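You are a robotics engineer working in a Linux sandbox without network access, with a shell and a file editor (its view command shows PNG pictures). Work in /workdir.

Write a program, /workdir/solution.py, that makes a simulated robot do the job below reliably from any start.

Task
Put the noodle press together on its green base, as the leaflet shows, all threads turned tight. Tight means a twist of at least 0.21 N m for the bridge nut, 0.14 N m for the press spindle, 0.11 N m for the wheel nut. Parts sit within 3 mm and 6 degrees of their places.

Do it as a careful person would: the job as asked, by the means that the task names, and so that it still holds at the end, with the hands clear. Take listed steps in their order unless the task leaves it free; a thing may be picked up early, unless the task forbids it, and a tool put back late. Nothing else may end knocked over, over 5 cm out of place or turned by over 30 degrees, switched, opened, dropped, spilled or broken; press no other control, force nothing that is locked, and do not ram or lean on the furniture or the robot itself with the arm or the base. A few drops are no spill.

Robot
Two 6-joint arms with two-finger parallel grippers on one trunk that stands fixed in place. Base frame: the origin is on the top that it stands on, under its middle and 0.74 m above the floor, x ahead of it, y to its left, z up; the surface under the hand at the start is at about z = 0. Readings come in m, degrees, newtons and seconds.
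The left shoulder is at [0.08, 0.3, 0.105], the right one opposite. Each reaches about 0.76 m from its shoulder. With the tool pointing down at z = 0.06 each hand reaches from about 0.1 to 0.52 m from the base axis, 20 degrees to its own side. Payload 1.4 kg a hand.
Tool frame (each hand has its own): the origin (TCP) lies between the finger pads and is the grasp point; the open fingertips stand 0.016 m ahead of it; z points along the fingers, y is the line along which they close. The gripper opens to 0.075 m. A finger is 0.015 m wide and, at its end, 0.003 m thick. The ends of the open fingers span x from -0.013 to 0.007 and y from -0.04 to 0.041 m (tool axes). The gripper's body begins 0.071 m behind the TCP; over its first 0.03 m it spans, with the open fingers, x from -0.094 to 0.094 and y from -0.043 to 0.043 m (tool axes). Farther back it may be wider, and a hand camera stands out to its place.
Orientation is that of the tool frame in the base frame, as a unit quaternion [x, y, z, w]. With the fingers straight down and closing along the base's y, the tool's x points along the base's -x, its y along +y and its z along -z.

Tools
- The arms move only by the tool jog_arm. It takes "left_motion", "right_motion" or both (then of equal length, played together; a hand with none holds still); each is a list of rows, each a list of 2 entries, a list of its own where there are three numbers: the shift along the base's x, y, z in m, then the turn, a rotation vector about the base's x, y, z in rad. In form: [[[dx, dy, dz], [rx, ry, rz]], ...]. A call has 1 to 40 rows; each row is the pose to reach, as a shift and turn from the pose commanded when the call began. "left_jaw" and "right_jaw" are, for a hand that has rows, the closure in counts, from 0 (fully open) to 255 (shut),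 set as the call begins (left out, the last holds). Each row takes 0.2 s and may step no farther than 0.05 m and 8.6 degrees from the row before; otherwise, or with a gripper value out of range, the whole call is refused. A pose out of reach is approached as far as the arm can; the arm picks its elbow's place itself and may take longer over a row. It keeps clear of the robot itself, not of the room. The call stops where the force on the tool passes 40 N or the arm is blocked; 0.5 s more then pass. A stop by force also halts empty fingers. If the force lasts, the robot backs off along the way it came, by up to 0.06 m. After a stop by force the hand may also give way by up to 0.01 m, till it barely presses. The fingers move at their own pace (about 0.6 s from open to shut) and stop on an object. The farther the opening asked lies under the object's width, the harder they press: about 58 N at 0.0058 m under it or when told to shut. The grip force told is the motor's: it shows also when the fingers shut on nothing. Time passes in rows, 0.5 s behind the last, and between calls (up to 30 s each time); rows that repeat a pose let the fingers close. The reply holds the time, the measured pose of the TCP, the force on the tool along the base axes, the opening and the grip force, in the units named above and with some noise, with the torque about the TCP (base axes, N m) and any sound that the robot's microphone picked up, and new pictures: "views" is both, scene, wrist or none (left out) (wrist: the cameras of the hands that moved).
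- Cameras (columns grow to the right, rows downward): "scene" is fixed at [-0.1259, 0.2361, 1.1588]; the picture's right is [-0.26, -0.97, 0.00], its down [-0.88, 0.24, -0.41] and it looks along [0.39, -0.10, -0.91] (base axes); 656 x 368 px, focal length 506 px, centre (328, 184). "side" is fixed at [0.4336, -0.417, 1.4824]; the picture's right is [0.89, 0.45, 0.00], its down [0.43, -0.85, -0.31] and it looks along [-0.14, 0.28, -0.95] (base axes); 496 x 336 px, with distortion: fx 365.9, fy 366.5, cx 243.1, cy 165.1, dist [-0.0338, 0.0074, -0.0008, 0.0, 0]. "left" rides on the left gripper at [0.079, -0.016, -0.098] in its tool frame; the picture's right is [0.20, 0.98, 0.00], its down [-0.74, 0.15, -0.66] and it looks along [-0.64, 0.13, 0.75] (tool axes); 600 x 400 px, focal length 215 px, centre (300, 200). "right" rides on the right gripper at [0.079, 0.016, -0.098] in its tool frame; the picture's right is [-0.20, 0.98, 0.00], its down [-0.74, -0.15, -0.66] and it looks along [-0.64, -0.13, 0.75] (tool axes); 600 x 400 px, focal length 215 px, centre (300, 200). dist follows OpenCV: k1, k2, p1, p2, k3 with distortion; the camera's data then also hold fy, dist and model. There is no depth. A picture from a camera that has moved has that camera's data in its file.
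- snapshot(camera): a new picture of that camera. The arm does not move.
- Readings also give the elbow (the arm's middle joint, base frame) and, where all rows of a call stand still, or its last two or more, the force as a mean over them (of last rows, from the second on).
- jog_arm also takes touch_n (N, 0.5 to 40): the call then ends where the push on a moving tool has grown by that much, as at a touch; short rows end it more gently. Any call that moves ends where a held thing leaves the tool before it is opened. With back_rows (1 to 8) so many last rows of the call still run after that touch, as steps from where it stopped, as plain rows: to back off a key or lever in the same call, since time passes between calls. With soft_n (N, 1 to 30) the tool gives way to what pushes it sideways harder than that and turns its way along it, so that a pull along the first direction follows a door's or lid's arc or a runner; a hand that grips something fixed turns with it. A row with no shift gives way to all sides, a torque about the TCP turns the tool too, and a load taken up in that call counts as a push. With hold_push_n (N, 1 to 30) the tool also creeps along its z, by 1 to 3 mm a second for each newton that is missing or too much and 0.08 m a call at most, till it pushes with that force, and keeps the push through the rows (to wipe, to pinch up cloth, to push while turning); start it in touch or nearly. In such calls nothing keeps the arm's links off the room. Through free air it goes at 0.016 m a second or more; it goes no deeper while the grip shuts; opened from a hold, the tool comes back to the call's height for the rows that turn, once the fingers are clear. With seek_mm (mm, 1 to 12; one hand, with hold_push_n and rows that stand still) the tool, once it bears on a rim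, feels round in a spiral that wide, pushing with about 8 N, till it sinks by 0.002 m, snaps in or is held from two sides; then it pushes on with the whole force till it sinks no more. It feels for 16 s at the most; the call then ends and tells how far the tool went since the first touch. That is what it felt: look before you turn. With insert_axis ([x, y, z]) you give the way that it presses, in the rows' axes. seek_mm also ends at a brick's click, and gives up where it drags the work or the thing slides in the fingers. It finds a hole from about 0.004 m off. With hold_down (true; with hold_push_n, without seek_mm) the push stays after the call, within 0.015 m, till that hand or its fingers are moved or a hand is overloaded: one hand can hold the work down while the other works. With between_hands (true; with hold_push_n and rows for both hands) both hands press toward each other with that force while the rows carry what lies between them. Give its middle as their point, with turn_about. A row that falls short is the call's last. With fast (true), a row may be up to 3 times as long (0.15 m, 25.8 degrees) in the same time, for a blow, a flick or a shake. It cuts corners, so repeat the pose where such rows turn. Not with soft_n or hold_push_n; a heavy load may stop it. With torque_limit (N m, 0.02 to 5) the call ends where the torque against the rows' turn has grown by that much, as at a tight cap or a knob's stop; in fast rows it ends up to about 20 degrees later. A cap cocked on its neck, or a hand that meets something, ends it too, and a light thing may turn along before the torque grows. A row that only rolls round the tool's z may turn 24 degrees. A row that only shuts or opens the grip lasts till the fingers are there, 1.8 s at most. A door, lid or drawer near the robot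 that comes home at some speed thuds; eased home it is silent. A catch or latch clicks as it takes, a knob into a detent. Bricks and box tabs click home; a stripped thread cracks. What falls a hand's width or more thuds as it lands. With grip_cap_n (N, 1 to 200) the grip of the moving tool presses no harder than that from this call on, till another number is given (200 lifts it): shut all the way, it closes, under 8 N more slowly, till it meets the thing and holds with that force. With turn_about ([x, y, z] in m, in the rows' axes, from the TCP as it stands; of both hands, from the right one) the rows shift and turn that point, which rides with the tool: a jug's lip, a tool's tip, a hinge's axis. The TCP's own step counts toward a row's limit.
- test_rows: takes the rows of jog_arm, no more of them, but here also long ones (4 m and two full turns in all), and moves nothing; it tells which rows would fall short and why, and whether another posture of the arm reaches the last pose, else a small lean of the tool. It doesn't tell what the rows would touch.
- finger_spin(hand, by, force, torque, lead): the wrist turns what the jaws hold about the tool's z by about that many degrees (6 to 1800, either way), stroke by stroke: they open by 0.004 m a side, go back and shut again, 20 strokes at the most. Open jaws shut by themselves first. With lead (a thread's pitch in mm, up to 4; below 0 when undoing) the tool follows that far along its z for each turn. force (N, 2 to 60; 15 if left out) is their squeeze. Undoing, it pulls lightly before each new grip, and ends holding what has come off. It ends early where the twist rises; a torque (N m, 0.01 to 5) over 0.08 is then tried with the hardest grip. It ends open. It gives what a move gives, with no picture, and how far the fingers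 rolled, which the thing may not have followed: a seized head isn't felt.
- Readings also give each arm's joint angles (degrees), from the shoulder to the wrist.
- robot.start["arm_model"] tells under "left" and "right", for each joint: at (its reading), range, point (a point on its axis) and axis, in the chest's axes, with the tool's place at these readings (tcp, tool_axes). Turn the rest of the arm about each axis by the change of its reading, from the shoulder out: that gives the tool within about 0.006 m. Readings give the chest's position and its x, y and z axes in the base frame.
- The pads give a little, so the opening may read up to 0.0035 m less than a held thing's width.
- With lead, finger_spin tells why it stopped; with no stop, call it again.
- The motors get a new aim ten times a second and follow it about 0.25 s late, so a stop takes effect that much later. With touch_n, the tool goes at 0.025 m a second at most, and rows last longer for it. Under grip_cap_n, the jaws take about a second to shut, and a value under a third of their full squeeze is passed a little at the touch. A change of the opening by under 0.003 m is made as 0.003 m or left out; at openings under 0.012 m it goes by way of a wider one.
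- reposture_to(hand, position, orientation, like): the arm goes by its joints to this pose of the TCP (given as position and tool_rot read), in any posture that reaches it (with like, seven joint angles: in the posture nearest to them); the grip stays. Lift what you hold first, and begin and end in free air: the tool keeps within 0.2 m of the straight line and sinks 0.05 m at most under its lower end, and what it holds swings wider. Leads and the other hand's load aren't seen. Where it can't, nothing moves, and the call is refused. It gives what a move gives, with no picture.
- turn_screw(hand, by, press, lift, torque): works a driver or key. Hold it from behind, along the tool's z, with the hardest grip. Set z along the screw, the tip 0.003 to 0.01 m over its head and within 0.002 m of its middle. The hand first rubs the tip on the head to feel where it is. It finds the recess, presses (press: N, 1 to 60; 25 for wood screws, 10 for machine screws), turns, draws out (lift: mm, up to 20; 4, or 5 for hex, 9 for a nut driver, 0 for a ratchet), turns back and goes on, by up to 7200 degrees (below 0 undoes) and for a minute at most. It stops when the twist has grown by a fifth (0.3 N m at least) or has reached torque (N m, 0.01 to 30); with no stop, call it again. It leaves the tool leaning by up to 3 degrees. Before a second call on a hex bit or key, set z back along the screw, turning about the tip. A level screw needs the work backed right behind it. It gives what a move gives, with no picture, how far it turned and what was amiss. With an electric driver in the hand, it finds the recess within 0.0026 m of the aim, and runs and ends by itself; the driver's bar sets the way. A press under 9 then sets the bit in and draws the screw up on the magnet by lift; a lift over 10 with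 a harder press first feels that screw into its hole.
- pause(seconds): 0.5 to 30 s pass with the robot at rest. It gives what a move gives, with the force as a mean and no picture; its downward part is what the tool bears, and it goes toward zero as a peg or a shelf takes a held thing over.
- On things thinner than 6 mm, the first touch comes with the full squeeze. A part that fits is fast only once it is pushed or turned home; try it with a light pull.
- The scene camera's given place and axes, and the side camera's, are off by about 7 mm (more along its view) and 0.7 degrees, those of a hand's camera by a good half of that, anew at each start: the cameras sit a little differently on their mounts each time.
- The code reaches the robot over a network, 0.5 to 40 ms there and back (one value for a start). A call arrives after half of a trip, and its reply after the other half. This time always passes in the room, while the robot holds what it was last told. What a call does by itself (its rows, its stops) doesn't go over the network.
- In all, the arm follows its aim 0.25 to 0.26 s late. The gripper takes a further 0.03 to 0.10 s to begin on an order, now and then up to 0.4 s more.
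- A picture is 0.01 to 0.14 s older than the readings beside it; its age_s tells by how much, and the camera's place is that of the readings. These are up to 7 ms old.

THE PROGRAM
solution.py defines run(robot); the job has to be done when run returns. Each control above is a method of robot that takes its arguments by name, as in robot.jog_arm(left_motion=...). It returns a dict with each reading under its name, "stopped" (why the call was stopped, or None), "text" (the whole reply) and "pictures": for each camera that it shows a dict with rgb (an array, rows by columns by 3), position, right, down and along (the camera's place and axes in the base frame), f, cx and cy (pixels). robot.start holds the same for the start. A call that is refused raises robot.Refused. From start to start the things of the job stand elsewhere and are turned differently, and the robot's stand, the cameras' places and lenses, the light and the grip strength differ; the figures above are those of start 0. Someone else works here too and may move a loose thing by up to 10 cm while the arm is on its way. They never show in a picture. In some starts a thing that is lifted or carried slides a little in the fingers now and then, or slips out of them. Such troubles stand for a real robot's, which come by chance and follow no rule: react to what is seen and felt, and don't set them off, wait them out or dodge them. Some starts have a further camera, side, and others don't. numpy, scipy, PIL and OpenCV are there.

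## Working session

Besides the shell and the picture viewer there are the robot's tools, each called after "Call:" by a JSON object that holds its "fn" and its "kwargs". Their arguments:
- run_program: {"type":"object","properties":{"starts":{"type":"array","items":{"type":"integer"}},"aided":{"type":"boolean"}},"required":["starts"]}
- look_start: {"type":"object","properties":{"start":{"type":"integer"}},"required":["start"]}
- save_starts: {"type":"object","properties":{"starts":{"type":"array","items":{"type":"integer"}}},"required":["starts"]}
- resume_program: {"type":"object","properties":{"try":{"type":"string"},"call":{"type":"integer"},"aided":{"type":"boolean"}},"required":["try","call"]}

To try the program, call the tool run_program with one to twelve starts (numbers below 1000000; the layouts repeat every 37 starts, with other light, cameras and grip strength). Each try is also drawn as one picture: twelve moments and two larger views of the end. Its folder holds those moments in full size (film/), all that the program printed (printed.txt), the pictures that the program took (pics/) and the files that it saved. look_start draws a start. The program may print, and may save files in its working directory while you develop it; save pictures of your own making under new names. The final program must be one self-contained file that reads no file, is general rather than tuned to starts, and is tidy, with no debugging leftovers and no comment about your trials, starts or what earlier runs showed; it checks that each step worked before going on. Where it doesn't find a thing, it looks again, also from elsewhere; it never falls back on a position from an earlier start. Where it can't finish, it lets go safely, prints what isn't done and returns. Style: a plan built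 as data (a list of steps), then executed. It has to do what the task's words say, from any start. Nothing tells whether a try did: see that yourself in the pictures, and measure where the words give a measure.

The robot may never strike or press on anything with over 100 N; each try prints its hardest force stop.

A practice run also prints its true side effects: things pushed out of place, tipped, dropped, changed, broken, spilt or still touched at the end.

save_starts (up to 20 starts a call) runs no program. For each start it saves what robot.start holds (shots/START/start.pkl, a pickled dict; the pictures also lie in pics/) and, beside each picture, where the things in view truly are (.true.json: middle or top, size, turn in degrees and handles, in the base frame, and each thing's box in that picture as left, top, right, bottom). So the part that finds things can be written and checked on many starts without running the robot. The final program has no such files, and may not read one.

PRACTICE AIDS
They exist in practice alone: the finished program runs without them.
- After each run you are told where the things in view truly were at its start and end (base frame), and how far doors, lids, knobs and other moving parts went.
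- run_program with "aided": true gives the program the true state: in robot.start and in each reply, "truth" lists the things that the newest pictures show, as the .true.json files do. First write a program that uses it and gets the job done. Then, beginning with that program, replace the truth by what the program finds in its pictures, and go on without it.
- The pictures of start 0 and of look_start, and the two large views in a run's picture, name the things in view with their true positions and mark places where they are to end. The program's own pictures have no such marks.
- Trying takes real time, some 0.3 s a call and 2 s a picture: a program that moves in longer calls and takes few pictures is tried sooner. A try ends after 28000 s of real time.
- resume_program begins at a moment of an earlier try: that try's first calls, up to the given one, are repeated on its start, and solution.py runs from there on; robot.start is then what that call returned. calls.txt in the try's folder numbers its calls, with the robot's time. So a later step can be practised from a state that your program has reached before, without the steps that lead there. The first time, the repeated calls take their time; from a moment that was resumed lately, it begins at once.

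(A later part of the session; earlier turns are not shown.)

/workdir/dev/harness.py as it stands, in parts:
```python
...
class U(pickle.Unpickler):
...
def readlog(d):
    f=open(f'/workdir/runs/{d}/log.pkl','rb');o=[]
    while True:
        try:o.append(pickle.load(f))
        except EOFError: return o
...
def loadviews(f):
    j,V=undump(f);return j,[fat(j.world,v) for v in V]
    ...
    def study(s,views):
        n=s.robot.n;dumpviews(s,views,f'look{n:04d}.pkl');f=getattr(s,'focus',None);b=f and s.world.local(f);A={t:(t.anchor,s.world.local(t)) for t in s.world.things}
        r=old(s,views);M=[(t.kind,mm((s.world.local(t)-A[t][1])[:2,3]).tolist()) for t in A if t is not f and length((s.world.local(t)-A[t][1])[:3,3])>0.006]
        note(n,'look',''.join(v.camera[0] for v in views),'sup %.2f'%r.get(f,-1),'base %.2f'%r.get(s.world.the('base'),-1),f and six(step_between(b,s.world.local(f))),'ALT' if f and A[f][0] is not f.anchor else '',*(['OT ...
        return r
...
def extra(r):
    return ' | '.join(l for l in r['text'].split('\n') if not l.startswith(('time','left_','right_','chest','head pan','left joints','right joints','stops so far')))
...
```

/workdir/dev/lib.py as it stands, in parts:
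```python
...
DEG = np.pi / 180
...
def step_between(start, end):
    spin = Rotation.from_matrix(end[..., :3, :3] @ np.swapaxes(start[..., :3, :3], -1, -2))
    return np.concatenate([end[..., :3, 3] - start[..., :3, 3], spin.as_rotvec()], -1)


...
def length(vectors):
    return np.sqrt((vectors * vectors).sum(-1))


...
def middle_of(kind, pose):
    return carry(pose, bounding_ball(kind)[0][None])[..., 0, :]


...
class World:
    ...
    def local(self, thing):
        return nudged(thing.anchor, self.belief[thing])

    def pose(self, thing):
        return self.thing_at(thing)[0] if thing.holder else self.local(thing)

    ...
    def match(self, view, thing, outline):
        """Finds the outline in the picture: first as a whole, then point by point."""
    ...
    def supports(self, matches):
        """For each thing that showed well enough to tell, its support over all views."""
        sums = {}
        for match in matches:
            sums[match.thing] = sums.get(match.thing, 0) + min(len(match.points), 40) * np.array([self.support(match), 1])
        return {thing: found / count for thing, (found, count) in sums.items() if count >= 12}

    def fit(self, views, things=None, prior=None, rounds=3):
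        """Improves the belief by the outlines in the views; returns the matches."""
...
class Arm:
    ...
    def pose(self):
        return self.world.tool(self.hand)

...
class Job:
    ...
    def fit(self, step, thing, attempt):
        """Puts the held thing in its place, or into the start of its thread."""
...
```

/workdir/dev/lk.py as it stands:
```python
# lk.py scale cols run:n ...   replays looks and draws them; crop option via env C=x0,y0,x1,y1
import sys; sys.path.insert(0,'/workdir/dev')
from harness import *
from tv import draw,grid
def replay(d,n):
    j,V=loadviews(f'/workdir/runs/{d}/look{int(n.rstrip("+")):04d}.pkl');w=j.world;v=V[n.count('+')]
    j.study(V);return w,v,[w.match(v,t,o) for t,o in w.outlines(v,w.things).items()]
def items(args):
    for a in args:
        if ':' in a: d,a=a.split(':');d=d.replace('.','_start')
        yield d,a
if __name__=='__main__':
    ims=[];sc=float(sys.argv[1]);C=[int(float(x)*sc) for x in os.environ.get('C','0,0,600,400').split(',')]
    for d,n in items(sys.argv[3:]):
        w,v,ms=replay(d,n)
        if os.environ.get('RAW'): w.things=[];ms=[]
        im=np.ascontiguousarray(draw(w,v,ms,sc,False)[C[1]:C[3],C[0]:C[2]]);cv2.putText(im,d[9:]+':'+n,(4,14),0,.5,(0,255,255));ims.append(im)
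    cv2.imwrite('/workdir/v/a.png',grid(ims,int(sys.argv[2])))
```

```bash
cd /workdir; cat src/40_find.py
```

```text
# ---------------------------------------------------------------- finding things

Sighting = namedtuple("Sighting", "view kind pixel point pose overlap")
STOCK = {"base": 1, "barrel yoke": 1, "press bridge": 1, "hand wheel": 1, "dough barrel": 1, "noodle die": 1,
         "wooden plunger": 1, "wooden block": 1, "tall pillar": 2, "short pillar": 2, "wheel nut": 1,
         "bridge nut": 2, "thrust pad": 1, "noodle sieve": 1, "drip pan": 1, "press spindle": 1}
LYING = {"press spindle"}
BARS = {"barrel yoke", "press bridge"}
LOW = BARS | {"hand wheel"}
TUMBLING = {"short pillar", "tall pillar", "noodle die", "dough barrel", "wooden plunger", "thrust pad", "bridge nut", "wheel nut"}
# Openings that tell one end of a thing from the other: their radius, and whether they are in its top.
MARKS = {"wooden plunger": (0.0105, True), "bridge nut": (0.004, False), "wheel nut": (0.0035, False)}


def paints_of(kind):
    return frozenset(piece.colour for piece in SHAPES[kind]) - UNPAINTED


def piece_corners(piece):
    angles = np.arange(16) * np.pi / 8
    rim = (np.array([(1, 1), (1, -1), (-1, 1), (-1, -1)]) * piece.half if piece.half
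           else piece.radius * np.c_[np.cos(angles), np.sin(angles)]) + [piece.x, 0]
    return np.vstack([np.c_[rim, np.full(len(rim), height)] for height in (piece.low, piece.high)])


@lru_cache(None)
def corners_of(kind):
    """Points that span a thing's painted pieces."""
    return np.vstack([piece_corners(piece) for piece in SHAPES[kind] if piece.colour in paints_of(kind)])


def blobs(view, paints):
    """Convex outlines of the patches of some colours that the view shows whole."""
    smooth = cv2.GaussianBlur(view.rgb, (0, 0), 0.7)
    mask = ((sum(likeness(colour, smooth) for colour in paints) > 0.5) & (view.open > 1.5)).astype(np.uint8)
    mask = cv2.morphologyEx(mask, cv2.MORPH_CLOSE, np.ones((3, 3), np.uint8))
    outlines = []
    for contour in cv2.findContours(mask, cv2.RETR_EXTERNAL, cv2.CHAIN_APPROX_NONE)[0]:
        if cv2.contourArea(contour) > 12 and view.is_open(contour[:, 0], 2.9).mean() > 0.85:
            outlines.append(cv2.convexHull(np.float32(contour + [[0.5, -0.4], [-0.4, 0.5], [1.4, 0.5], [0.5, 1.4]]).reshape(-1, 2)))
    return outlines


def centroid(outline):
    moments = cv2.moments(outline)
    return np.array([moments["m10"], moments["m01"]]) / max(moments["m00"], 1e-9)


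def on_plane(camera, rays, height):
    """Where rays (camera's frame) meet a level plane."""
    rays = rays @ np.swapaxes(camera[..., :3, :3], -1, -2)
    eye = camera[..., None, :3, 3]
    return eye + rays * ((height - eye[..., 2]) / np.minimum(rays[..., 2], -1e-3))[..., None]


@lru_cache(None)
def attitudes(kind):
    """The ways to rest on the table, centred on the origin: upright, on the side and upside down."""
    piece, half = max(SHAPES[kind], key=lambda piece: piece.half[1] if piece.half else piece.radius), height_of(kind) / 2
    heights = np.array([half, piece.half[1] if piece.half else piece.radius, half])
    return shift(z=heights) @ turn(0, np.array([0, 90, 180]) * DEG) @ shift(z=-half)


def explain(view, camera, outline, kind):
    """The sighting that takes a patch for a thing which stands on the table, if it can be there."""
    corners, pixel = corners_of(kind), centroid(outline)
    height = corners[:, 2].max() / 2
    spot = on_plane(camera, view.rays(pixel[None]), height)[0]
    if length(spot[:2] - [0.35, 0]) > 0.9 or length(spot - camera[:3, 3]) > 3 * camera[2, 3]:
        return None
    pose = shift(*spot[:2])
    if has_heading(kind, pose):
        _, sides, angle = cv2.minAreaRect(np.float32(on_plane(camera, view.rays(outline[:, 0]), height)[:, :2]))
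        pose = pose @ turn(2, (angle + 90 * (sides[0] < sides[1])) * DEG)
    for _ in range(2):
        drawn = cv2.convexHull(np.float32(view.project(carry(inverse(camera) @ pose, corners))))
        pose[:3, 3] += spot - on_plane(camera, view.rays(centroid(drawn)[None]), height)[0]
    shared = cv2.intersectConvexConvex(outline, drawn)[0]
    overlap = shared / (cv2.contourArea(outline) + cv2.contourArea(drawn) - shared)
    return Sighting(view, kind, pixel, carry(inverse(pose), spot[None])[0], pose, overlap)


def sightings(world, view, kinds, least_overlap):
    """Every way to explain one of the view's patches as a thing standing on the table."""
    camera = world.camera_at(view)[0]
    found = [explain(view, camera, outline, kind) for paints in dict.fromkeys(filter(None, map(paints_of, kinds)))
             for outline, kind in product(blobs(view, paints), kinds) if paints_of(kind) == paints]
    return [sighting for sighting in found if sighting and sighting.overlap > least_overlap]


def guess_wrist(world, hand, own, others):
    """Sets an arm's errors to the wrist offsets under which the sightings agree best."""
    offsets = np.mgrid[-10:10.1:1.0, -7:7.1:1.0, -10.5:10.6:1.5].reshape(3, -1).T * DEG
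    doubt = arm_doubt(hand)
    errors = offsets @ np.linalg.solve(doubt[3:6, 3:6], doubt[3:6])
    cameras = {view: true_links(hand, view.stances[hand].q, errors)[-1] @ world.mount(hand)
               for view in {sighting.view for sighting in own}}
    spots = [on_plane(cameras[s.view], s.view.rays(s.pixel[None]), s.point[2])[:, 0] for s in own]
    spots += [carry(s.pose, s.point[None]) for s in others]
    score = -0.1 * ((offsets / ARM_SPREAD[3:6]) ** 2).sum(1)
    for (i, first), (j, second) in product(enumerate(own), enumerate(own + others)):
        if i < j and first.kind == second.kind and first.view is not second.view:
            score += first.overlap * second.overlap / (1 + (length(spots[i] - spots[j]) / 0.015) ** 2)
    world.belief.mean[world.belief.index["arm", hand]] = errors[score.argmax()]


def agreeing_groups(found, radius):
    """Groups of sightings of one thing, the best first; a patch counts only once."""
    groups = []
    while found:
        spots, kinds = np.array([s.pose[:2, 3] for s in found]), np.array([s.kind for s in found])
        closeness = np.maximum(1 - (length(spots[:, None] - spots) / radius) ** 2, 0) * (kinds[:, None] == kinds)
        best = closeness[np.argmax(closeness @ np.array([s.overlap for s in found]) ** 4)]
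        groups.append([s for s, close in zip(found, best) if close > 0])
        used = {(s.view, tuple(s.pixel)) for s in groups[-1]}
        found = [s for s in found if (s.view, tuple(s.pixel)) not in used]
    return groups


def missing(world, kind):
    return sum(thing.kind == kind for thing in world.things) < STOCK[kind]


def has_room(world, kind, pose, but=None):
    """Whether a thing with this pose would be on the table and clear of the others."""
    if not missing(world, "base") and not on_table(world, middle_of(kind, pose)[:2]):
        return False
    return all(piece_distance(piece, middle_of(kind, inverse(world.pose(thing)) @ pose)) > 0.008
               and not (piece.bore and length((world.pose(thing) - pose)[:3, 3]) < 0.02)
               for thing in world.present if thing is not but for piece in SHAPES[thing.kind])


def has_heading(kind, pose):
    return SHAPES[kind][0].half or abs(pose[2, 2]) < 0.5


def resting_spread(kind, pose, millimetres, degrees):
    return spread_of([millimetres, millimetres, 0.05], [0.03, 0.03, degrees if has_heading(kind, pose) else 0.03])


def map_table(world, views):
    """Calibrates the arms and finds the coloured things, all from a round of views."""
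    for hand in SIDE:
        world.fit_mount([view for view in views if view.camera == hand])
    start = world.belief.mean.copy()
    found = {view: sightings(world, view, STOCK, 0.55) for view in views}
    trusted = set(world.mounts) - set(SIDE)
    for hand in 2 * sorted(SIDE, key=lambda hand: -sum(len(found[view]) for view in views if view.camera == hand)):
        guess_wrist(world, hand, [s for view in views if view.camera == hand for s in found[view]],
                    [s for view in views if view.camera in trusted - {hand} for s in found[view]])
        found.update({view: sightings(world, view, STOCK, 0.62) for view in views if view.camera == hand})
        trusted.add(hand)
    matches = []
    groups = agreeing_groups([s for view in views for s in found[view]], 0.03)
    for group in sorted(groups, key=lambda group: colour_of(group[0].kind) != "green"):
        kind = group[0].kind
        if len(group) >= 3 and missing(world, kind) and has_room(world, kind, group[0].pose):
            pose = max(group, key=lambda s: s.overlap).pose
            thing = world.add(kind, pose, resting_spread(kind, pose, 30, 4))
            matches += [Match(s.view, thing, np.tile(s.point, (2, 1)), np.eye(2), s.pixel, np.full(2, 0.04)) for s in group]
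    prior = world.prior()
    prior[0][:len(start)] = start
    world.adjust(prior, matches, 5.0)
    world.fit(views, prior=prior)


def backward(pose):
    """The base's frame, turned so that its x points to the back of the table."""
    return pose @ turn(2, np.pi / 2 * np.sign(pose[0, 1]))


def find_leaflet(world, views, base):
    """The leaflet leans behind the base; it is where the views show dense print."""
    behind = backward(world.pose(base))
    back, aside, yaw = np.mgrid[0.15:0.31:0.008, -0.16:0.161:0.01, -16:16.1:2].reshape(3, -1)
    poses = behind @ shift(back, aside, 0.004) @ turn(2, yaw * DEG) @ turn(1, -60 * DEG)
    face = [(up, side, 0) for up in (0.03, 0.1, 0.17, 0.24) for side in (-0.185, -0.09, 0, 0.09, 0.185)]
    frame = [(-0.02, side, 0) for _, side, _ in face[:5]] + [(up, side, 0) for up, _, _ in face[::5] for side in (-0.23, 0.23)]
    score = 0.0
    for view in views:
        grey = view.rgb.mean(2)
        ink = cv2.morphologyEx(grey, cv2.MORPH_BLACKHAT, np.ones((7, 7), np.uint8)) > 0.2
        ink = cv2.morphologyEx(np.float32(ink), cv2.MORPH_CLOSE, np.ones((15, 15), np.uint8))
        pixels = view.project(carry(inverse(world.camera_at(view)[0]) @ poses, np.array(face + frame)))
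        shown = view.is_open(pixels)
        score = score + ((sample(cv2.GaussianBlur(ink, (0, 0), 3), pixels) - 0.3) * shown) @ np.r_[np.ones(len(face)), -np.ones(len(frame))]
    return world.add("leaflet", poses[score.argmax()], spread_of(1, 1))


GRID = 2 * MM
TABLE = np.array([(-0.44, -0.66), (0.48, 0.66)])


def on_table(world, spots):
    """Whether spots (x, y) are on the table, in whose middle the base stands."""
    frame = backward(world.pose(world.the("base")))
    local = (spots - frame[:2, 3]) @ frame[:2, :2]
    return (local == local.clip(*TABLE)).all(-1)


def table_bounds(world):
    """The least and the greatest x and y of the table."""
    corners = carry(backward(world.pose(world.the("base"))), np.array(list(product(*TABLE.T, [0]))))[:, :2]
    return corners.min(0), corners.max(0)


def floor_height(world, spots):
    """How high what lies at these spots (x, y) rests: on the table or on the base's plate."""
    plate, base = SHAPES["base"][0], world.pose(world.the("base"))
    return plate.high * (np.abs((spots - base[:2, 3]) @ base[:2, :2]) < plate.half).all(-1)


def unexplained(world, view, camera, kind):
    """Pixels that may show a lost thing: not the gripper or a known thing nor, for bare steel, anything colourful."""
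    rgb, painted = cv2.blur(view.rgb, (5, 5)), bool(paints_of(kind))
    taken = np.uint8((rgb.min(2) < 0.72 * rgb.max(2)) & (not painted) | (view.open < 2))
    for thing in world.present:
        for piece in SHAPES[thing.kind]:
            corners = carry(inverse(camera) @ world.thing_at(thing, view.stances)[0], piece_corners(piece))
            if (corners[:, 2] > 0.02).any() and not (painted and piece is SHAPES["base"][0] and piece.colour != colour_of(kind)):
                cv2.fillConvexPoly(taken, cv2.convexHull(np.int32(view.project(corners[corners[:, 2] > 0.02]))), 1)
    return np.float32(1 - cv2.dilate(taken, np.ones((3, 3) if painted else (7, 7), np.uint8)))


def telltale(colour, view, pixels):
    """What gives a material away at a grid of pixels: bright ridges, edges or its paint.

    An edge is a complex number whose angle is twice that of its normal.
    """
    if colour == "rim":
        raised = cv2.morphologyEx(cv2.GaussianBlur(view.rgb.mean(2), (0, 0), 0.6), cv2.MORPH_TOPHAT, np.ones((5, 5), np.uint8))
        return sample(raised**2 / (raised**2 + 0.05**2), pixels)
    if colour == "steel":
        slopes = np.gradient(cv2.GaussianBlur(sample(view.rgb.mean(2), pixels), (0, 0), 0.6))
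        slope = slopes[0] + 1j * slopes[1]
        return slope**2 / (np.abs(slope) ** 2 + 0.04**2)
    return likeness(colour, sample(cv2.GaussianBlur(view.rgb, (0, 0), 0.7), pixels))


def level_map(world, views, spots, kind):
    """What gives a kind of thing away, averaged over the views on a grid of spots."""
    total, weights = 0.0, 1.0
    for view in views:
        camera = world.camera_at(view)[0]
        seen = carry(inverse(camera), spots)
        pixels = view.project(seen)
        coarse = spots[::4, ::4]
        hidden = balls_hide(world.robot_balls(view), camera[:3, 3], coarse.reshape(-1, 3)).reshape(coarse.shape[:2])
        weight = (sample(unexplained(world, view, camera, kind), pixels) * cv2.resize(np.float32(~hidden), spots.shape[1::-1])
                  * (seen[..., 2] > 0.02) * (view.focal[0] / 200) * camera[2, 3] ** 2 / length(seen) ** 3)
        total, weights = total + weight * telltale(colour_of(kind), view, pixels), weights + weight
    return total / weights


def template(kind, pose, height):
    """The pattern that a thing with this pose leaves on a level map at that height."""
    cells = int(bounding_ball(kind)[1] / GRID) + 10
    x, y = np.mgrid[-cells:cells + 1, -cells:cells + 1] * GRID
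    if colour_of(kind) == "rim":
        off = (np.hypot(x, y) - (SHAPES[kind][0].radius + SHAPES[kind][0].bore) / 2) / (2.5 * MM)
        ring = (1 - off**2) * np.exp(-off**2 / 2)
        return ring / ring.clip(0).sum()
    local = carry(inverse(pose), np.dstack([x, y, 0 * x + height]))
    away = np.min([piece_distance(piece, local) for piece in SHAPES[kind]], 0)
    inside = ramp(away, GRID / 2, -GRID / 2)
    if colour_of(kind) == "steel":
        slopes = np.gradient(cv2.GaussianBlur(inside, (0, 0), 0.8))
        edge = (slopes[0] + 1j * slopes[1]) ** 2
        return (edge - gaussian_filter(edge, 8)) / np.abs(edge).sum()
    border = (away < 0.008 + min(height, SHAPES[kind][0].radius) / 2) - inside
    return gaussian_filter(inside / inside.sum() - 0.6 * border / border.sum(), 0.3 * SHAPES[kind][0].radius / GRID)


def likely_poses(world, views, kind, attitude, middle, reach, count):
    """The likeliest poses of a thing that rests in this attitude within reach of a place."""
    bounds = table_bounds(world)
    low, high = (middle.clip(*bounds) + [[-reach], [reach]]).clip(*bounds)
    x, y = np.mgrid[low[0]:high[0]:GRID, low[1]:high[1]:GRID]
    z, height = floor_height(world, np.dstack([x, y])), middle_of(kind, attitude)[2]
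    height += (colour_of(kind) == "rim") * height_of(kind) / 2
    levels = (0.4, 1.6) if paints_of(kind) and not has_heading(kind, attitude) else [1]
    field = sum(level_map(world, views, np.dstack([x, y, z + level * height]), kind) for level in levels)
    poses = turn(2, np.arange(24 if has_heading(kind, attitude) else 1) * 15 * DEG) @ attitude
    scores = np.array([sum(cv2.filter2D(np.float32(part(field)), -1, part(pattern).copy()) for part in (np.real, np.imag))
                       for pattern in (template(kind, pose, height) for pose in poses)])
    squat = kind in TUMBLING and attitude[2, 2] < 0.5 and 1.2 * height < height_of(kind) < 2.5 * height
    best, guesses = np.where(on_table(world, np.dstack([x, y])), scores.max(0), -np.inf), []
    for _ in range(count):
        cell = np.unravel_index(best.argmax(), best.shape)
        pose = poses[scores[:, cell[0], cell[1]].argmax()]
        guesses += [shift(x[cell], y[cell], z[cell]) @ turn(2, yaw * DEG) @ pose for yaw in range(0, 180, 45 if squat else 180)]
        if len(SHAPES[kind]) > 1 and not squat:
            guesses.append(end_for_end(kind, guesses[-1]))
        best[np.hypot(x - x[cell], y - y[cell]) < 0.04] = -np.inf
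    return guesses


def align_spokes(world, views, wheel):
    """Turns the wheel's frame so that a spoke lies along its x."""
    angles, wave = np.arange(120) * 3 * DEG, 0
    ring = np.c_[np.cos(angles), np.sin(angles), 0 * angles + 0.25] * 26 * MM
    for view in views:
        seen = carry(inverse(world.camera_at(view)[0]) @ world.thing_at(wheel, view.stances)[0], ring)
        pixels = view.project(seen)
        red = likeness("red", sample(view.rgb, pixels[None]))[0]
        wave += ((red - 0.4) * view.is_open(pixels) * np.exp(6j * angles) / length(seen) ** 2).sum()
    wheel.anchor = wheel.anchor @ turn(2, np.angle(wave) / 6)


def end_for_end(kind, pose):
    """The pose of a thing that takes the same room the other way round."""
    piece = max(SHAPES[kind], key=lambda piece: piece.radius)
    return pose @ shift(z=piece.low + piece.high if kind in LYING else height_of(kind)) @ turn(1, np.pi)


def mark_vote(world, view, thing):
    """How strongly a view speaks for (above 0) or against the thing's opening being at the end where it is believed."""
    (radius, on_top), top = MARKS[thing.kind], height_of(thing.kind)
    seen = inverse(world.camera_at(view)[0]) @ world.pose(thing)
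    eye = inverse(seen)[:3, 3]
    sees_top, angles = eye[2] > top / 2, np.arange(24) * 15 * DEG
    end = sees_top * top * UP
    rings = np.array([radius - 0.002, radius + 0.002])[:, None, None] * np.c_[np.cos(angles), np.sin(angles), 0 * angles]
    pixels = view.project(carry(seen, (end + rings).reshape(-1, 3))).reshape(2, -1, 2)
    shown = view.is_open(pixels).all(0)
    if shown.mean() < 0.6:
        return 0.0
    inner, outer = sample(cv2.GaussianBlur(view.rgb.mean(2), (0, 0), 0.8), pixels[:, shown])
    contrast = (np.abs(outer - inner) / (outer + 0.05)).mean()
    weight = ramp(abs(unit(eye - end)[2]), 0.35, 0.8) / length(eye - end) ** 2
    return np.clip(np.log(contrast / 0.12), -1, 1) * (weight if sees_top == on_top else -weight)


def settle_attitude(world, views, thing):
    """Tells from close views whether a thing is propped up on something, and which end of it is which."""
    kind, pose = thing.kind, world.pose(thing)
    if len(SHAPES[kind]) > 1:
        world.try_poses(views, thing, [pose, end_for_end(kind, pose)], spread_of([2, 2, 1], [1.5, 1.5, 4]), 0)
    support = world.supports(world.fit(views, [thing])).get(thing, 1)
    world.try_poses(views, thing, [world.pose(thing)], spread_of(5, 8), support + 0.12)
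    if kind in MARKS and sum(mark_vote(world, view, thing) for view in views) < 0:
        world.put(thing, end_for_end(kind, world.pose(thing)), resting_spread(kind, pose, 1.5, 2))


NEARBY, ANYWHERE = 0.14, 2.0
PERCH = 12 * MM


def least_support(kind):
    """The support from which a thing counts as found; bare steel shows poorly against the table."""
    return 0.35 if colour_of(kind) == "steel" else 0.5


def propped(kind, pose):
    """The ways in which a thing that would lie so may have one side up on an edge, or lie on top of something low."""
    middle, headings = shift(*middle_of(kind, pose)), turn(2, np.arange(10) * 72 * DEG)
    rises = np.repeat([PERCH, 2 * PERCH], 5)
    tilts = shift(z=rises) @ headings @ turn(0, np.arctan(rises / bounding_ball(kind)[1])) @ inverse(headings)
    return middle @ np.r_[[shift(z=PERCH)], tilts] @ inverse(middle) @ pose


@contextmanager
def overlooking(things):
    for thing in things:
        thing.lost = True
    try:
        yield
    finally:
        for thing in things:
            thing.lost = False


def locate(world, views, thing, reach, to_beat, dropped=False, ruled_out=(), hunches=()):
    """Seeks a thing in the views, within reach of where it was; tells whether it is found."""
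    kind, last = thing.kind, middle_of(thing.kind, world.pose(thing))[:2]
    most, tumbled = 26 if dropped else 12, dropped and kind in TUMBLING | BARS
    search = partial(likely_poses, world, views, kind, middle=last, reach=reach + 0.06)

    def possible(poses):
        return [pose for pose in poses if length(middle_of(kind, pose)[:2] - last) < reach and has_room(world, kind, pose, thing)
                and all(length(middle_of(kind, pose) - place) > 0.025 for place in ruled_out)]

    groups = agreeing_groups([s for view in views for s in sightings(world, view, [kind], 0.55)], 0.02)
    guesses = [max(group, key=lambda s: s.overlap).pose for group in groups if has_room(world, kind, group[0].pose, thing)][:6]
    if not paints_of(kind):
        guesses = search(attitudes(kind)[int(kind in LYING)], count=12)
    elif tumbled:
        guesses += [pose for attitude in attitudes(kind)[:2] for pose in search(attitude, count=2 if hunches else 4)]
    else:
        guesses += [pose for pose in search(attitudes(kind)[0], count=2 if reach < ANYWHERE else 6) if pose[2, 2] > 0]
    guesses, doubt = possible([*guesses, *hunches])[:most], np.clip(0.15 * bounding_ball(kind)[1] / MM * tumbled, 2.5, 8)
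    support = world.try_poses(views, thing, guesses, spread_of([doubt, doubt, 0.05], [0.03, 0.03, 5]), to_beat)
    if dropped and support < 0.7:
        flat = [world.pose(thing)] if support else list({round(pose[2, 2]): pose for pose in guesses[::-1]}.values())
        with overlooking([other for other in world.present if other.kind in LOW and colour_of(other.kind) != colour_of(kind)]):
            flat += possible(shift(z=-PERCH) @ search(shift(z=PERCH) @ attitudes(kind)[int(kind in LYING)], count=2))
        raised = [*hunches, *(tilted for pose in flat for tilted in propped(kind, pose))]
        support = world.try_poses(views, thing, raised, spread_of(5, 6), max(support + 0.2, 0.72)) or support
    thing.lost &= not support
    return support > 0


def take_stock(world, views):
    """Seeks the things that are missing, and those whose outlines fit poorly; tells whether all are known then."""
    for kind in STOCK:
        while missing(world, kind):
            world.lose(world.add(kind, np.eye(4), spread_of(1, 1)))
    supports = world.supports(world.fit(views))
    for thing in world.things:
        support, lost = supports.get(thing, 0), thing.lost
        if thing.kind in STOCK and thing.kind != "base" and support < least_support(thing.kind) + 0.1:
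            thing.lost = True
            thing.lost = not locate(world, views, thing, ANYWHERE, max(support + 0.1, least_support(thing.kind))) and lost
    return len(world.present) == len(world.things)


def built_support(supports):
    """The mean support of the base and what is fitted to it; 1 if none of that shows."""
    weights = [2 if thing.kind == "base" else int(thing.fitted) for thing in supports]
    return np.average(list(supports.values()), weights=weights) if any(weights) else 1.0


def follow_base(world, views):
    """Seeks the base anew together with all that is fitted to it; tells how far its corners have gone."""
    base, before = world.the("base"), world.belief
    was, built = world.pose(base), [base] + [thing for thing in world.present if thing.fitted]
    riding = {thing: inverse(was) @ world.pose(thing) for thing in built[1:]}
    x, y, yaw = np.mgrid[-1:2, -1:2, -1:2].reshape(3, -1)
    sighted = [sighting.pose for view in views for sighting in sightings(world, view, ["base"], 0.45)]
    sighted = [pose @ turn(2, np.pi * (pose[:, 0] @ was[:, 0] < 0)) for pose in sighted if length((pose - was)[:3, 3]) < NEARBY]
    support = built_support(world.supports(world.fit(views, built)))
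    best = max(support + 0.18, 0.62), before, [thing.anchor for thing in built]
    for pose in [*sighted, *was @ shift(0.017 * x, 0.017 * y) @ turn(2, 6 * DEG * yaw)]:
        world.belief = before.copy()
        world.put(base, pose, resting_spread("base", was, 7, 2.5))
        for thing, place in riding.items():
            world.put(thing, pose @ place, spread_of(0.7, 0.4), base)
        supports = world.supports(world.fit(views, built))
        if supports and built_support(supports) > best[0]:
            best = built_support(supports), world.belief, [thing.anchor for thing in built]
    world.belief = best[1]
    for thing, anchor in zip(built, best[2]):
        thing.anchor = anchor
    return length(carry(world.pose(base), corners_of("base")) - carry(was, corners_of("base"))).max()
```

```bash
cd /workdir/dev; export OMP_NUM_THREADS=1; cat > t140.py <<'E'
from harness import *
L=readlog('053_start140')
for n,name,k,r in L:
    if 86<=n<=140:
        t=[(t['centre'],t['tilt']) for t in r.get('truth') or [] if t['name']=='noodle sieve']
        print(n,[a[0] for a in k if 'motion' in a],r.get('left_position'),r.get('left_joint angles'),r.get('left_force'),t,extra(r)[:60])
    if r.get('stopped') and 'torque' not in str(r['stopped']): print('   STOP',n,r['stopped'])
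E
python t140.py | cut -c1-250; grep -n "^JOINT_" ../src/*.py
```

```text
86 ['l'] [0.1901, 0.1816, 0.0329] [44.8, -23.7, 0.0, 143.5, 47.3, 101.6, 36.4] [-0.9, 0.3, 1.4] [([0.192, 0.231, 0.013], 0)] 
87 ['l'] [0.1901, 0.1819, 0.0324] [45.0, -23.5, 0.0, 143.5, 47.3, 101.9, 36.8] [0.0, 1.3, 1.7] [([0.194, 0.231, 0.014], 1)] 
88 ['l'] [0.1895, 0.1833, 0.0774] [44.8, -25.4, 0.0, 134.1, 59.2, 101.8, 36.7] [1.1, 0.0, -0.2] [([0.192, 0.232, 0.059], 2)] 
89 ['l'] [0.1895, 0.1833, 0.0773] [44.8, -25.4, 0.0, 134.1, 59.2, 101.8, 36.7] [-0.4, 0.2, -1.2] [([0.192, 0.232, 0.059], 2)] 
90 ['l'] [0.3215, -0.0385, 0.0968] [52.4, 32.7, 0.0, 67.7, 71.2, 77.5, -58.7] [-0.8, 0.5, 0.9] [([0.359, -0.051, 0.075], 1)] 
91 ['r'] [0.3215, -0.0383, 0.0966] [52.4, 32.7, 0.0, 67.7, 71.2, 77.5, -58.7] [0.6, -0.6, 0.5] [([0.359, -0.05, 0.075], 1)] 
92 ['r'] [0.3215, -0.0383, 0.0966] [52.4, 32.7, 0.0, 67.7, 71.2, 77.5, -58.7] [-0.1, -0.3, 0.7] [([0.359, -0.05, 0.075], 1)] 
93 ['l', 'r'] [0.3215, -0.0383, 0.0965] [52.4, 32.7, 0.0, 67.7, 71.2, 77.5, -58.7] [0.0, 0.2, 0.5] [([0.359, -0.05, 0.075], 1)] 
94 ['l'] [0.3242, -0.0445, 0.0898] [54.9, 46.8, 0.0, 46.1, 87.5, 83.8, -55.7] [2.6, -3.2, 1.1] [([0.364, -0.051, 0.063], 11)] left hand out of reach, approached as far as the arm can: ro
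95 ['l', 'r'] [0.3238, -0.0443, 0.0895] [54.9, 46.9, 0.0, 46.1, 87.5, 83.8, -55.7] [-0.6, -0.7, 0.1] [([0.364, -0.051, 0.063], 11)] 
96 ['l'] [0.3215, -0.0437, 0.0848] [55.2, 47.2, 0.0, 46.7, 87.4, 83.9, -55.0] [-1.7, 4.7, -1.5] [([0.361, -0.05, 0.058], 12)] left hand out of reach, approached as far as the arm can: ro
97 ['l'] [0.3198, -0.0448, 0.0803] [55.4, 48.1, 0.0, 46.3, 87.7, 83.9, -54.9] [-3.6, 5.2, -3.2] [([0.36, -0.051, 0.053], 13)] left hand out of reach, approached as far as the arm can: ro
98 ['l'] [0.3202, -0.0453, 0.0792] [55.4, 48.3, 0.0, 46.3, 87.6, 83.9, -54.9] [-1.5, 3.1, -2.1] [([0.36, -0.051, 0.052], 13)] left hand out of reach, approached as far as the arm can: ro
99 ['l'] [0.3197, -0.0464, 0.0791] [55.4, 48.7, 0.0, 45.5, 87.9, 83.5, -54.8] [-0.8, 1.1, -0.3] [([0.359, -0.053, 0.052], 13)] left hand out of reach, approached as far as the arm can: ro
100 ['l'] [0.3196, -0.0467, 0.079] [55.4, 48.7, 0.0, 45.5, 87.9, 83.5, -54.8] [0.0, 1.2, -0.4] [([0.359, -0.053, 0.052], 13)] left hand out of reach, approached as far as the arm can: ro
101 ['l'] [0.3214, -0.0501, 0.077] [55.5, 48.3, 0.0, 46.6, 86.1, 83.6, -54.4] [0.4, -1.2, 2.1] [([0.362, -0.055, 0.051], 12)] the left forearm leant on something, up to 6 N
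102 ['l'] [0.3216, -0.0505, 0.0752] [55.5, 47.3, 0.0, 48.7, 84.2, 83.6, -53.9] [2.2, 0.5, 3.1] [([0.362, -0.055, 0.05], 11)] the left forearm leant on something, up to 9 N
103 ['l'] [0.322, -0.0517, 0.0735] [55.5, 46.2, 0.0, 51.0, 82.1, 83.6, -53.3] [0.6, 0.8, 4.6] [([0.363, -0.056, 0.049], 10)] the left forearm leant on something, up to 12 N
104 ['l'] [0.3213, -0.0517, 0.0713] [55.5, 44.5, 0.0, 54.2, 79.3, 83.5, -52.7] [-1.7, 2.4, 4.4] [([0.363, -0.056, 0.047], 10)] the left forearm leant on something, up to 14 N
105 ['l', 'r'] [0.3213, -0.0517, 0.0713] [55.5, 44.6, 0.0, 54.2, 79.3, 83.5, -52.7] [-0.3, 2.4, 4.0] [([0.363, -0.056, 0.047], 10)] the left forearm leant on something, up to 11 N
106 [] None None None [([0.363, -0.056, 0.047], 10)] taken
107 [] None None None [([0.363, -0.056, 0.047], 10)] taken
108 ['l'] [0.3212, -0.05, 0.073] [55.4, 44.4, 0.0, 54.1, 79.7, 83.5, -52.2] [-1.4, 1.6, -1.0] [([0.362, -0.054, 0.047], 10)] the left forearm leant on something, up to 11 N
109 ['l'] [0.3211, -0.0512, 0.0774] [56.3, 46.4, 0.0, 49.8, 83.2, 85.7, -52.9] [-1.4, 3.2, -0.8] [([0.362, -0.055, 0.052], 12)] the left forearm leant on something, up to 4 N
110 ['l'] [0.3214, -0.0516, 0.0784] [56.5, 47.6, 0.0, 47.5, 85.1, 86.1, -53.6] [-2.4, 5.0, 0.1] [([0.362, -0.056, 0.053], 13)] 
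111 ['l'] [0.3217, -0.0526, 0.0778] [56.5, 47.1, 0.0, 48.6, 83.9, 86.0, -53.5] [-0.4, 0.6, 2.3] [([0.363, -0.057, 0.052], 12)] the left forearm leant on something, up to 7 N
112 ['l'] [0.3171, -0.0472, 0.0587] [56.7, 32.8, 0.0, 76.6, 59.9, 86.6, -50.2] [0.1, 0.5, 0.1] [([0.36, -0.052, 0.04], 7)] the left tool went since the first touch: [-0.006, 0.0055, -
   STOP 112 stopped in row 1 (left hand): it sank and bears again, or is held from two sides; the commanded pose is now the measured one
113 ['l'] [0.3174, -0.0485, 0.0583] [56.7, 33.1, 0.0, 76.3, 59.9, 86.6, -50.2] [-1.8, 2.5, 3.0] [([0.36, -0.053, 0.04], 7)] 
114 ['l'] [0.3172, -0.0488, 0.0581] [56.7, 33.2, 0.0, 76.1, 60.1, 86.6, -50.1] [-2.3, 3.3, 5.8] [([0.36, -0.053, 0.04], 7)] 
115 ['l', 'r'] [0.3172, -0.0488, 0.0581] [56.7, 33.2, 0.0, 76.1, 60.1, 86.6, -50.1] [-2.4, 3.7, 4.8] [([0.36, -0.053, 0.04], 7)] 
116 [] None None None [([0.36, -0.053, 0.04], 7)] taken
117 [] None None None [([0.36, -0.053, 0.04], 7)] taken
118 ['l'] [0.3174, -0.0483, 0.0593] [56.7, 33.2, 0.0, 76.1, 60.2, 86.6, -50.1] [0.4, -0.1, 0.9] [([0.36, -0.053, 0.04], 7)] 
119 ['l'] [0.3207, -0.051, 0.0774] [56.7, 46.1, 0.0, 50.4, 83.0, 86.6, -53.5] [-1.9, 3.3, -0.3] [([0.362, -0.056, 0.053], 12)] the left forearm leant on something, up to 7 N
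120 ['l'] [0.3206, -0.0515, 0.0776] [56.7, 47.1, 0.0, 48.7, 84.3, 86.6, -53.6] [-1.2, 3.8, 1.7] [([0.362, -0.056, 0.053], 13)] the left forearm leant on something, up to 8 N
121 ['l'] [0.321, -0.052, 0.0771] [56.8, 47.3, 0.0, 48.4, 84.3, 86.6, -53.9] [-1.5, 3.9, 3.2] [([0.362, -0.056, 0.053], 13)] the left forearm leant on something, up to 9 N
122 ['l'] [0.3169, -0.0469, 0.0633] [57.0, 35.1, 0.0, 72.0, 64.6, 87.6, -50.3] [0.6, -0.3, 0.3] [([0.359, -0.051, 0.043], 9)] the left tool went since the first touch: [-0.0052, 0.0047, 
   STOP 122 stopped in row 1 (left hand): it sank and bears again, or is held from two sides; the commanded pose is now the measured one
123 ['l'] [0.3176, -0.0491, 0.0623] [57.1, 35.3, 0.0, 71.8, 64.1, 87.6, -50.3] [-2.8, 3.9, 1.2] [([0.361, -0.053, 0.042], 9)] the left forearm leant on something, up to 4 N
124 ['l'] [0.3175, -0.0498, 0.0618] [57.1, 35.4, 0.0, 71.8, 64.0, 87.5, -50.0] [-2.7, 4.1, 1.7] [([0.36, -0.053, 0.042], 8)] the left forearm leant on something, up to 8 N
125 ['l'] [0.3176, -0.0508, 0.0615] [57.2, 35.7, 0.0, 71.5, 64.2, 87.5, -49.8] [-4.2, 6.1, 2.7] [([0.361, -0.054, 0.042], 8)] the left forearm leant on something, up to 13 N
126 ['l'] [0.3176, -0.0513, 0.0614] [57.2, 36.0, 0.0, 71.0, 64.4, 87.5, -49.6] [-5.8, 8.3, 3.1] [([0.361, -0.054, 0.042], 8)] the left forearm leant on something, up to 17 N
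127 ['l', 'r'] [0.3176, -0.0513, 0.0614] [57.2, 36.0, 0.0, 71.0, 64.4, 87.5, -49.6] [-4.6, 8.0, 4.0] [([0.361, -0.054, 0.042], 8)] the left forearm leant on something, up to 13 N
128 [] None None None [([0.361, -0.054, 0.042], 8)] taken
129 [] None None None [([0.361, -0.054, 0.042], 8)] taken
130 ['l'] [0.318, -0.0527, 0.0645] [57.3, 37.8, 0.0, 67.3, 67.6, 87.6, -49.1] [-4.6, 7.6, 1.8] [([0.361, -0.055, 0.044], 9)] the left forearm leant on something, up to 17 N
131 ['l'] [0.3187, -0.0538, 0.0682] [57.3, 39.9, 0.0, 62.9, 71.3, 87.7, -49.1] [-3.1, 6.6, 1.1] [([0.361, -0.056, 0.046], 10)] the left forearm leant on something, up to 12 N
132 ['l'] [0.3194, -0.0549, 0.0715] [57.3, 42.4, 0.0, 58.0, 75.3, 87.8, -49.1] [-3.2, 5.0, 0.4] [([0.362, -0.056, 0.049], 11)] the left forearm leant on something, up to 8 N
133 ['l'] [0.3202, -0.0559, 0.0743] [57.4, 44.6, 0.0, 53.7, 78.8, 87.9, -49.1] [-2.0, 3.8, -0.7] [([0.362, -0.057, 0.05], 12)] 
134 ['r'] [0.3203, -0.056, 0.0745] [57.4, 44.6, 0.0, 53.6, 78.8, 88.0, -49.1] [-1.7, 5.0, 0.2] [([0.362, -0.057, 0.05], 12)] 
135 ['l'] [0.1448, 0.0114, 0.0835] [73.6, 11.4, 0.0, 100.7, 62.5, 87.7, -8.6] [-0.5, 1.3, -0.1] [([0.185, 0.027, 0.06], 12)] 
136 ['r'] [0.1449, 0.0115, 0.0835] [73.6, 11.4, 0.0, 100.8, 62.5, 87.7, -8.6] [0.0, 0.5, -1.0] [([0.185, 0.027, 0.06], 12)] 
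137 ['l', 'r'] [0.1449, 0.0116, 0.0834] [73.6, 11.4, 0.0, 100.8, 62.5, 87.7, -8.6] [-1.0, -0.2, 0.2] [([0.185, 0.027, 0.06], 12)] 
138 ['l'] [0.1461, 0.0182, 0.0734] [70.2, 7.1, 0.0, 108.1, 56.0, 81.6, -13.3] [0.2, -0.6, 0.0] [([0.185, 0.03, 0.047], 10)] 
139 ['l', 'r'] [0.1461, 0.0182, 0.0734] [70.3, 7.1, 0.0, 108.1, 56.0, 81.6, -13.3] [-0.3, -1.4, -0.5] [([0.185, 0.03, 0.047], 10)] 
140 ['l'] [0.146, 0.0202, 0.0721] [70.0, 6.1, 0.0, 109.5, 55.0, 81.1, -14.3] [-0.4, -0.9, 0.1] [([0.185, 0.032, 0.045], 10)] 
   STOP 323 stopped in row 1 (right hand): the force on the tool passed its limit at 54 N (the readings are from after the stop); the commanded pose is now the measured one
../src/10_geom.py:82:JOINT_LOW = np.array([-148, -85, 26, -88, -80, -118]) * DEG
../src/10_geom.py:83:JOINT_HIGH = np.array([148, 118, 172, 88, 80, 118]) * DEG
../src/10_geom.py:84:JOINT_STIFFNESS = np.array([80.0, 80, 80, 10, 10, 10])
../src/10_geom.py:85:JOINT_AXES = (2, 1, 1, 1, 2, 0)
```

```bash
cd /workdir/dev; export OMP_NUM_THREADS=1; python lk.py 1 2 053.140:93 053.140:93+ 053.140:105 053.140:105+; grep -c "leant" ../runs/*/notes.txt | grep -v ":0"; grep -l "leant" ../runs/05*/printed.txt ../runs/05*/calls.txt
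```

```text
../runs/053_start140/notes.txt:19
```

View /workdir/v/a.png

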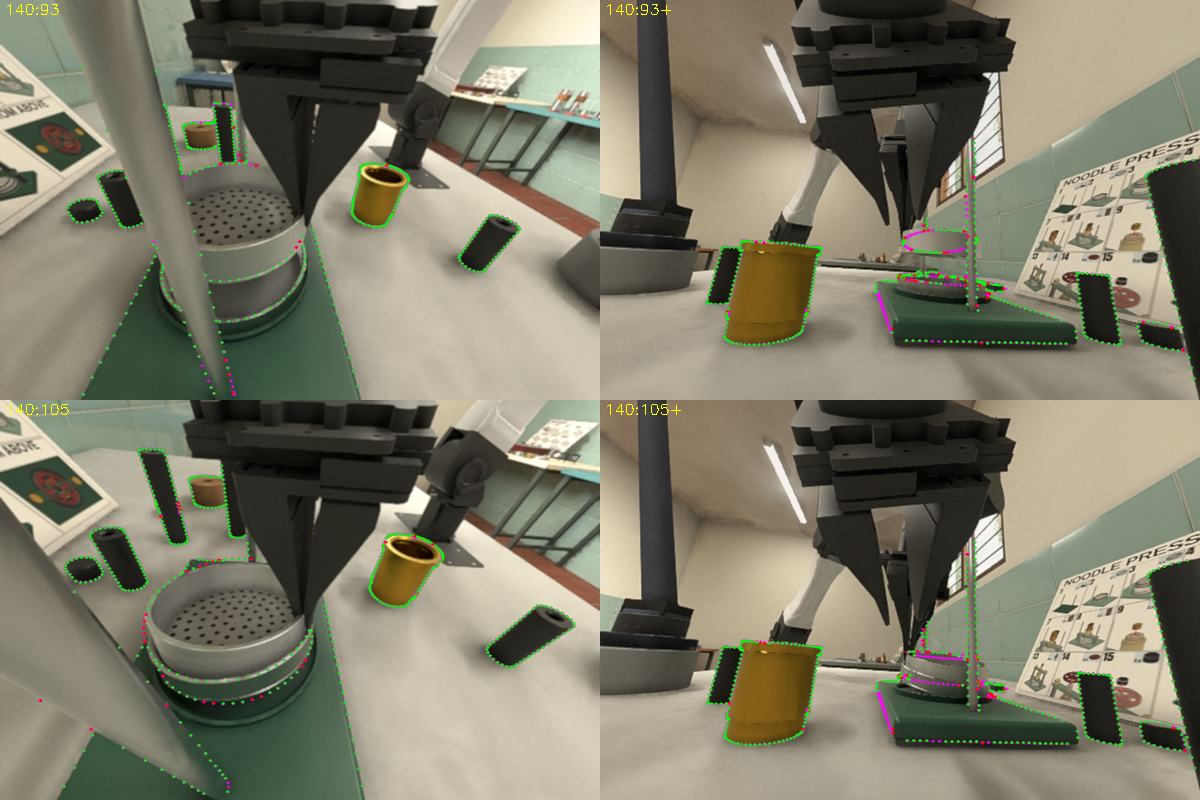

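```bash
cd /workdir/dev; export OMP_NUM_THREADS=1; cat > alt.py <<'E'
from harness import *
import re,glob,sys
ofs=Job.follow_slide
def err(w,t,T):
    p=w.pose(t);m=middle_of(t.kind,p);T=min(T,key=lambda x:length(m-x['centre']))
    tl=np.degrees(np.arccos(abs(p[2,2])));return 'dz %5.1f tilt %3.0f/%3.0f'%((m-T['centre'])[2]*1e3,tl,T['tilt'])
for d in sys.argv[1:]:
    TR={n:r.get('truth') for n,_,_,r in readlog(d)}
    for l in open(f'/workdir/runs/{d}/notes.txt'):
        m=re.match(r'(\d+) look (\w+) .*ALT',l)
        if not m: continue
        n=int(m[1]);j,V=loadviews(f'/workdir/runs/{d}/look{n:04d}.pkl');w=j.world
        def fs(s,views,t,sup):
            T=[x for x in TR[n] or [] if x['name']==t.kind]
            if not T: return ofs(s,views,t,sup)
            a=err(w,t,T);b=w.local(t);r=ofs(s,views,t,sup)
            if r:
                s2=w.supports(w.fit(views)).get(t,-1)
                print(d[9:],n,m[2].ljust(2),t.kind.ljust(14),'%.2f>%.2f'%(sup,s2),a,'=>',err(w,t,T),'turn %4.1f'%(length(step_between(b,w.local(t))[3:])/DEG),flush=True)
            return r
        Job.follow_slide=fs;j.study(V)
E
(python alt.py 053_start139 053_start140 053_start141 053_start142 > alt1.txt &  python alt.py 053_start143 053_start144 053_start145 053_start146 > alt2.txt; wait); cat alt1.txt alt2.txt | sort -k4,5 | cut -c1-130
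```

```text
144 260 r  barrel yoke    0.16>0.87 dz  -0.7 tilt   2/  3 => dz  -0.8 tilt   2/  3 turn  6.9
144 328 r  barrel yoke    0.17>0.88 dz   0.2 tilt   7/  8 => dz  -0.1 tilt   8/  8 turn  7.3
146 184 lr barrel yoke    0.71>0.82 dz  -0.1 tilt   1/  1 => dz   0.0 tilt   1/  1 turn  0.1
146 973 lr bridge nut     0.70>0.85 dz   0.4 tilt   1/  2 => dz  -0.3 tilt   6/  2 turn  5.2
145 50 lr drip pan       0.80>0.89 dz  -0.4 tilt   2/  2 => dz  -0.6 tilt   2/  2 turn  0.7
141 1489 lr hand wheel     0.86>0.94 dz   0.7 tilt   1/  0 => dz   0.0 tilt   0/  0 turn  1.9
145 1067 lr hand wheel     0.21>0.30 dz  -8.9 tilt   2/ 16 => dz  -5.6 tilt   8/ 16 turn  6.8
140 323 lr noodle die     0.68>0.74 dz  -1.0 tilt   2/  1 => dz  -1.1 tilt   4/  1 turn  1.5
140 340 lr noodle die     0.62>0.70 dz  -0.6 tilt   1/  1 => dz  -1.2 tilt   2/  1 turn  2.1
140 341 lr noodle die     0.66>0.69 dz  -1.3 tilt   2/  1 => dz  -0.3 tilt   2/  1 turn  3.2
140 105 lr noodle sieve   0.45>0.54 dz  -1.2 tilt   5/ 10 => dz   2.7 tilt   3/ 10 turn  4.4
140 137 lr noodle sieve   0.41>0.58 dz   3.3 tilt   2/ 12 => dz   1.0 tilt   8/ 12 turn  7.2
140 93 lr noodle sieve   0.45>0.53 dz  -0.8 tilt   1/  1 => dz  -8.7 tilt  14/  1 turn 14.0
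140 95 lr noodle sieve   0.47>0.55 dz  -7.0 tilt   4/ 11 => dz  -1.1 tilt   3/ 11 turn  2.1
146 84 lr noodle sieve   0.64>0.70 dz  -1.4 tilt   1/  2 => dz  -0.4 tilt   3/  2 turn  2.5
146 86 lr noodle sieve   0.69>0.79 dz  -1.0 tilt   1/  1 => dz   0.4 tilt   2/  1 turn  1.6
142 432 lr press bridge   0.08>0.58 dz   0.3 tilt   2/  6 => dz   0.1 tilt   6/  6 turn  8.1
142 440 lr press bridge   0.09>0.59 dz  -0.6 tilt   4/  4 => dz  -0.5 tilt   4/  4 turn  7.7
145 886 lr press spindle  0.78>0.85 dz   0.3 tilt   1/  0 => dz   0.0 tilt   1/  0 turn  1.9
146 1099 lr press spindle  0.66>0.72 dz   1.2 tilt   1/  0 => dz   1.3 tilt   1/  0 turn  0.3
140 262 lr short pillar   0.70>0.78 dz  -0.5 tilt   1/  1 => dz  -0.6 tilt   1/  1 turn  0.3
141 175 lr short pillar   0.60>0.68 dz  -0.3 tilt   1/178 => dz  -0.4 tilt   1/178 turn  1.0
145 164 lr short pillar   0.22>0.89 dz  -3.2 tilt   8/  1 => dz  -0.6 tilt   1/  1 turn  9.9
141 880 lr tall pillar    0.68>0.79 dz  -0.1 tilt   0/  1 => dz -39.7 tilt   0/  1 turn  0.5
142 353 lr tall pillar    0.71>0.77 dz   0.3 tilt   2/  1 => dz   0.4 tilt   4/  1 turn  2.4
145 409 lr tall pillar    0.74>0.87 dz  -0.6 tilt   1/  2 => dz  -0.7 tilt   2/  2 turn  0.7
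144 597 lr thrust pad     0.66>0.79 dz  -0.4 tilt   2/178 => dz  -0.4 tilt   1/178 turn  0.6
144 1335 lr wheel nut      0.53>0.61 dz  -0.6 tilt   4/  0 => dz  -3.9 tilt   6/  0 turn  2.8
144 479 lr wooden plunger 0.54>0.60 dz  -0.1 tilt   1/  0 => dz   0.2 tilt   1/  0 turn  1.3
```

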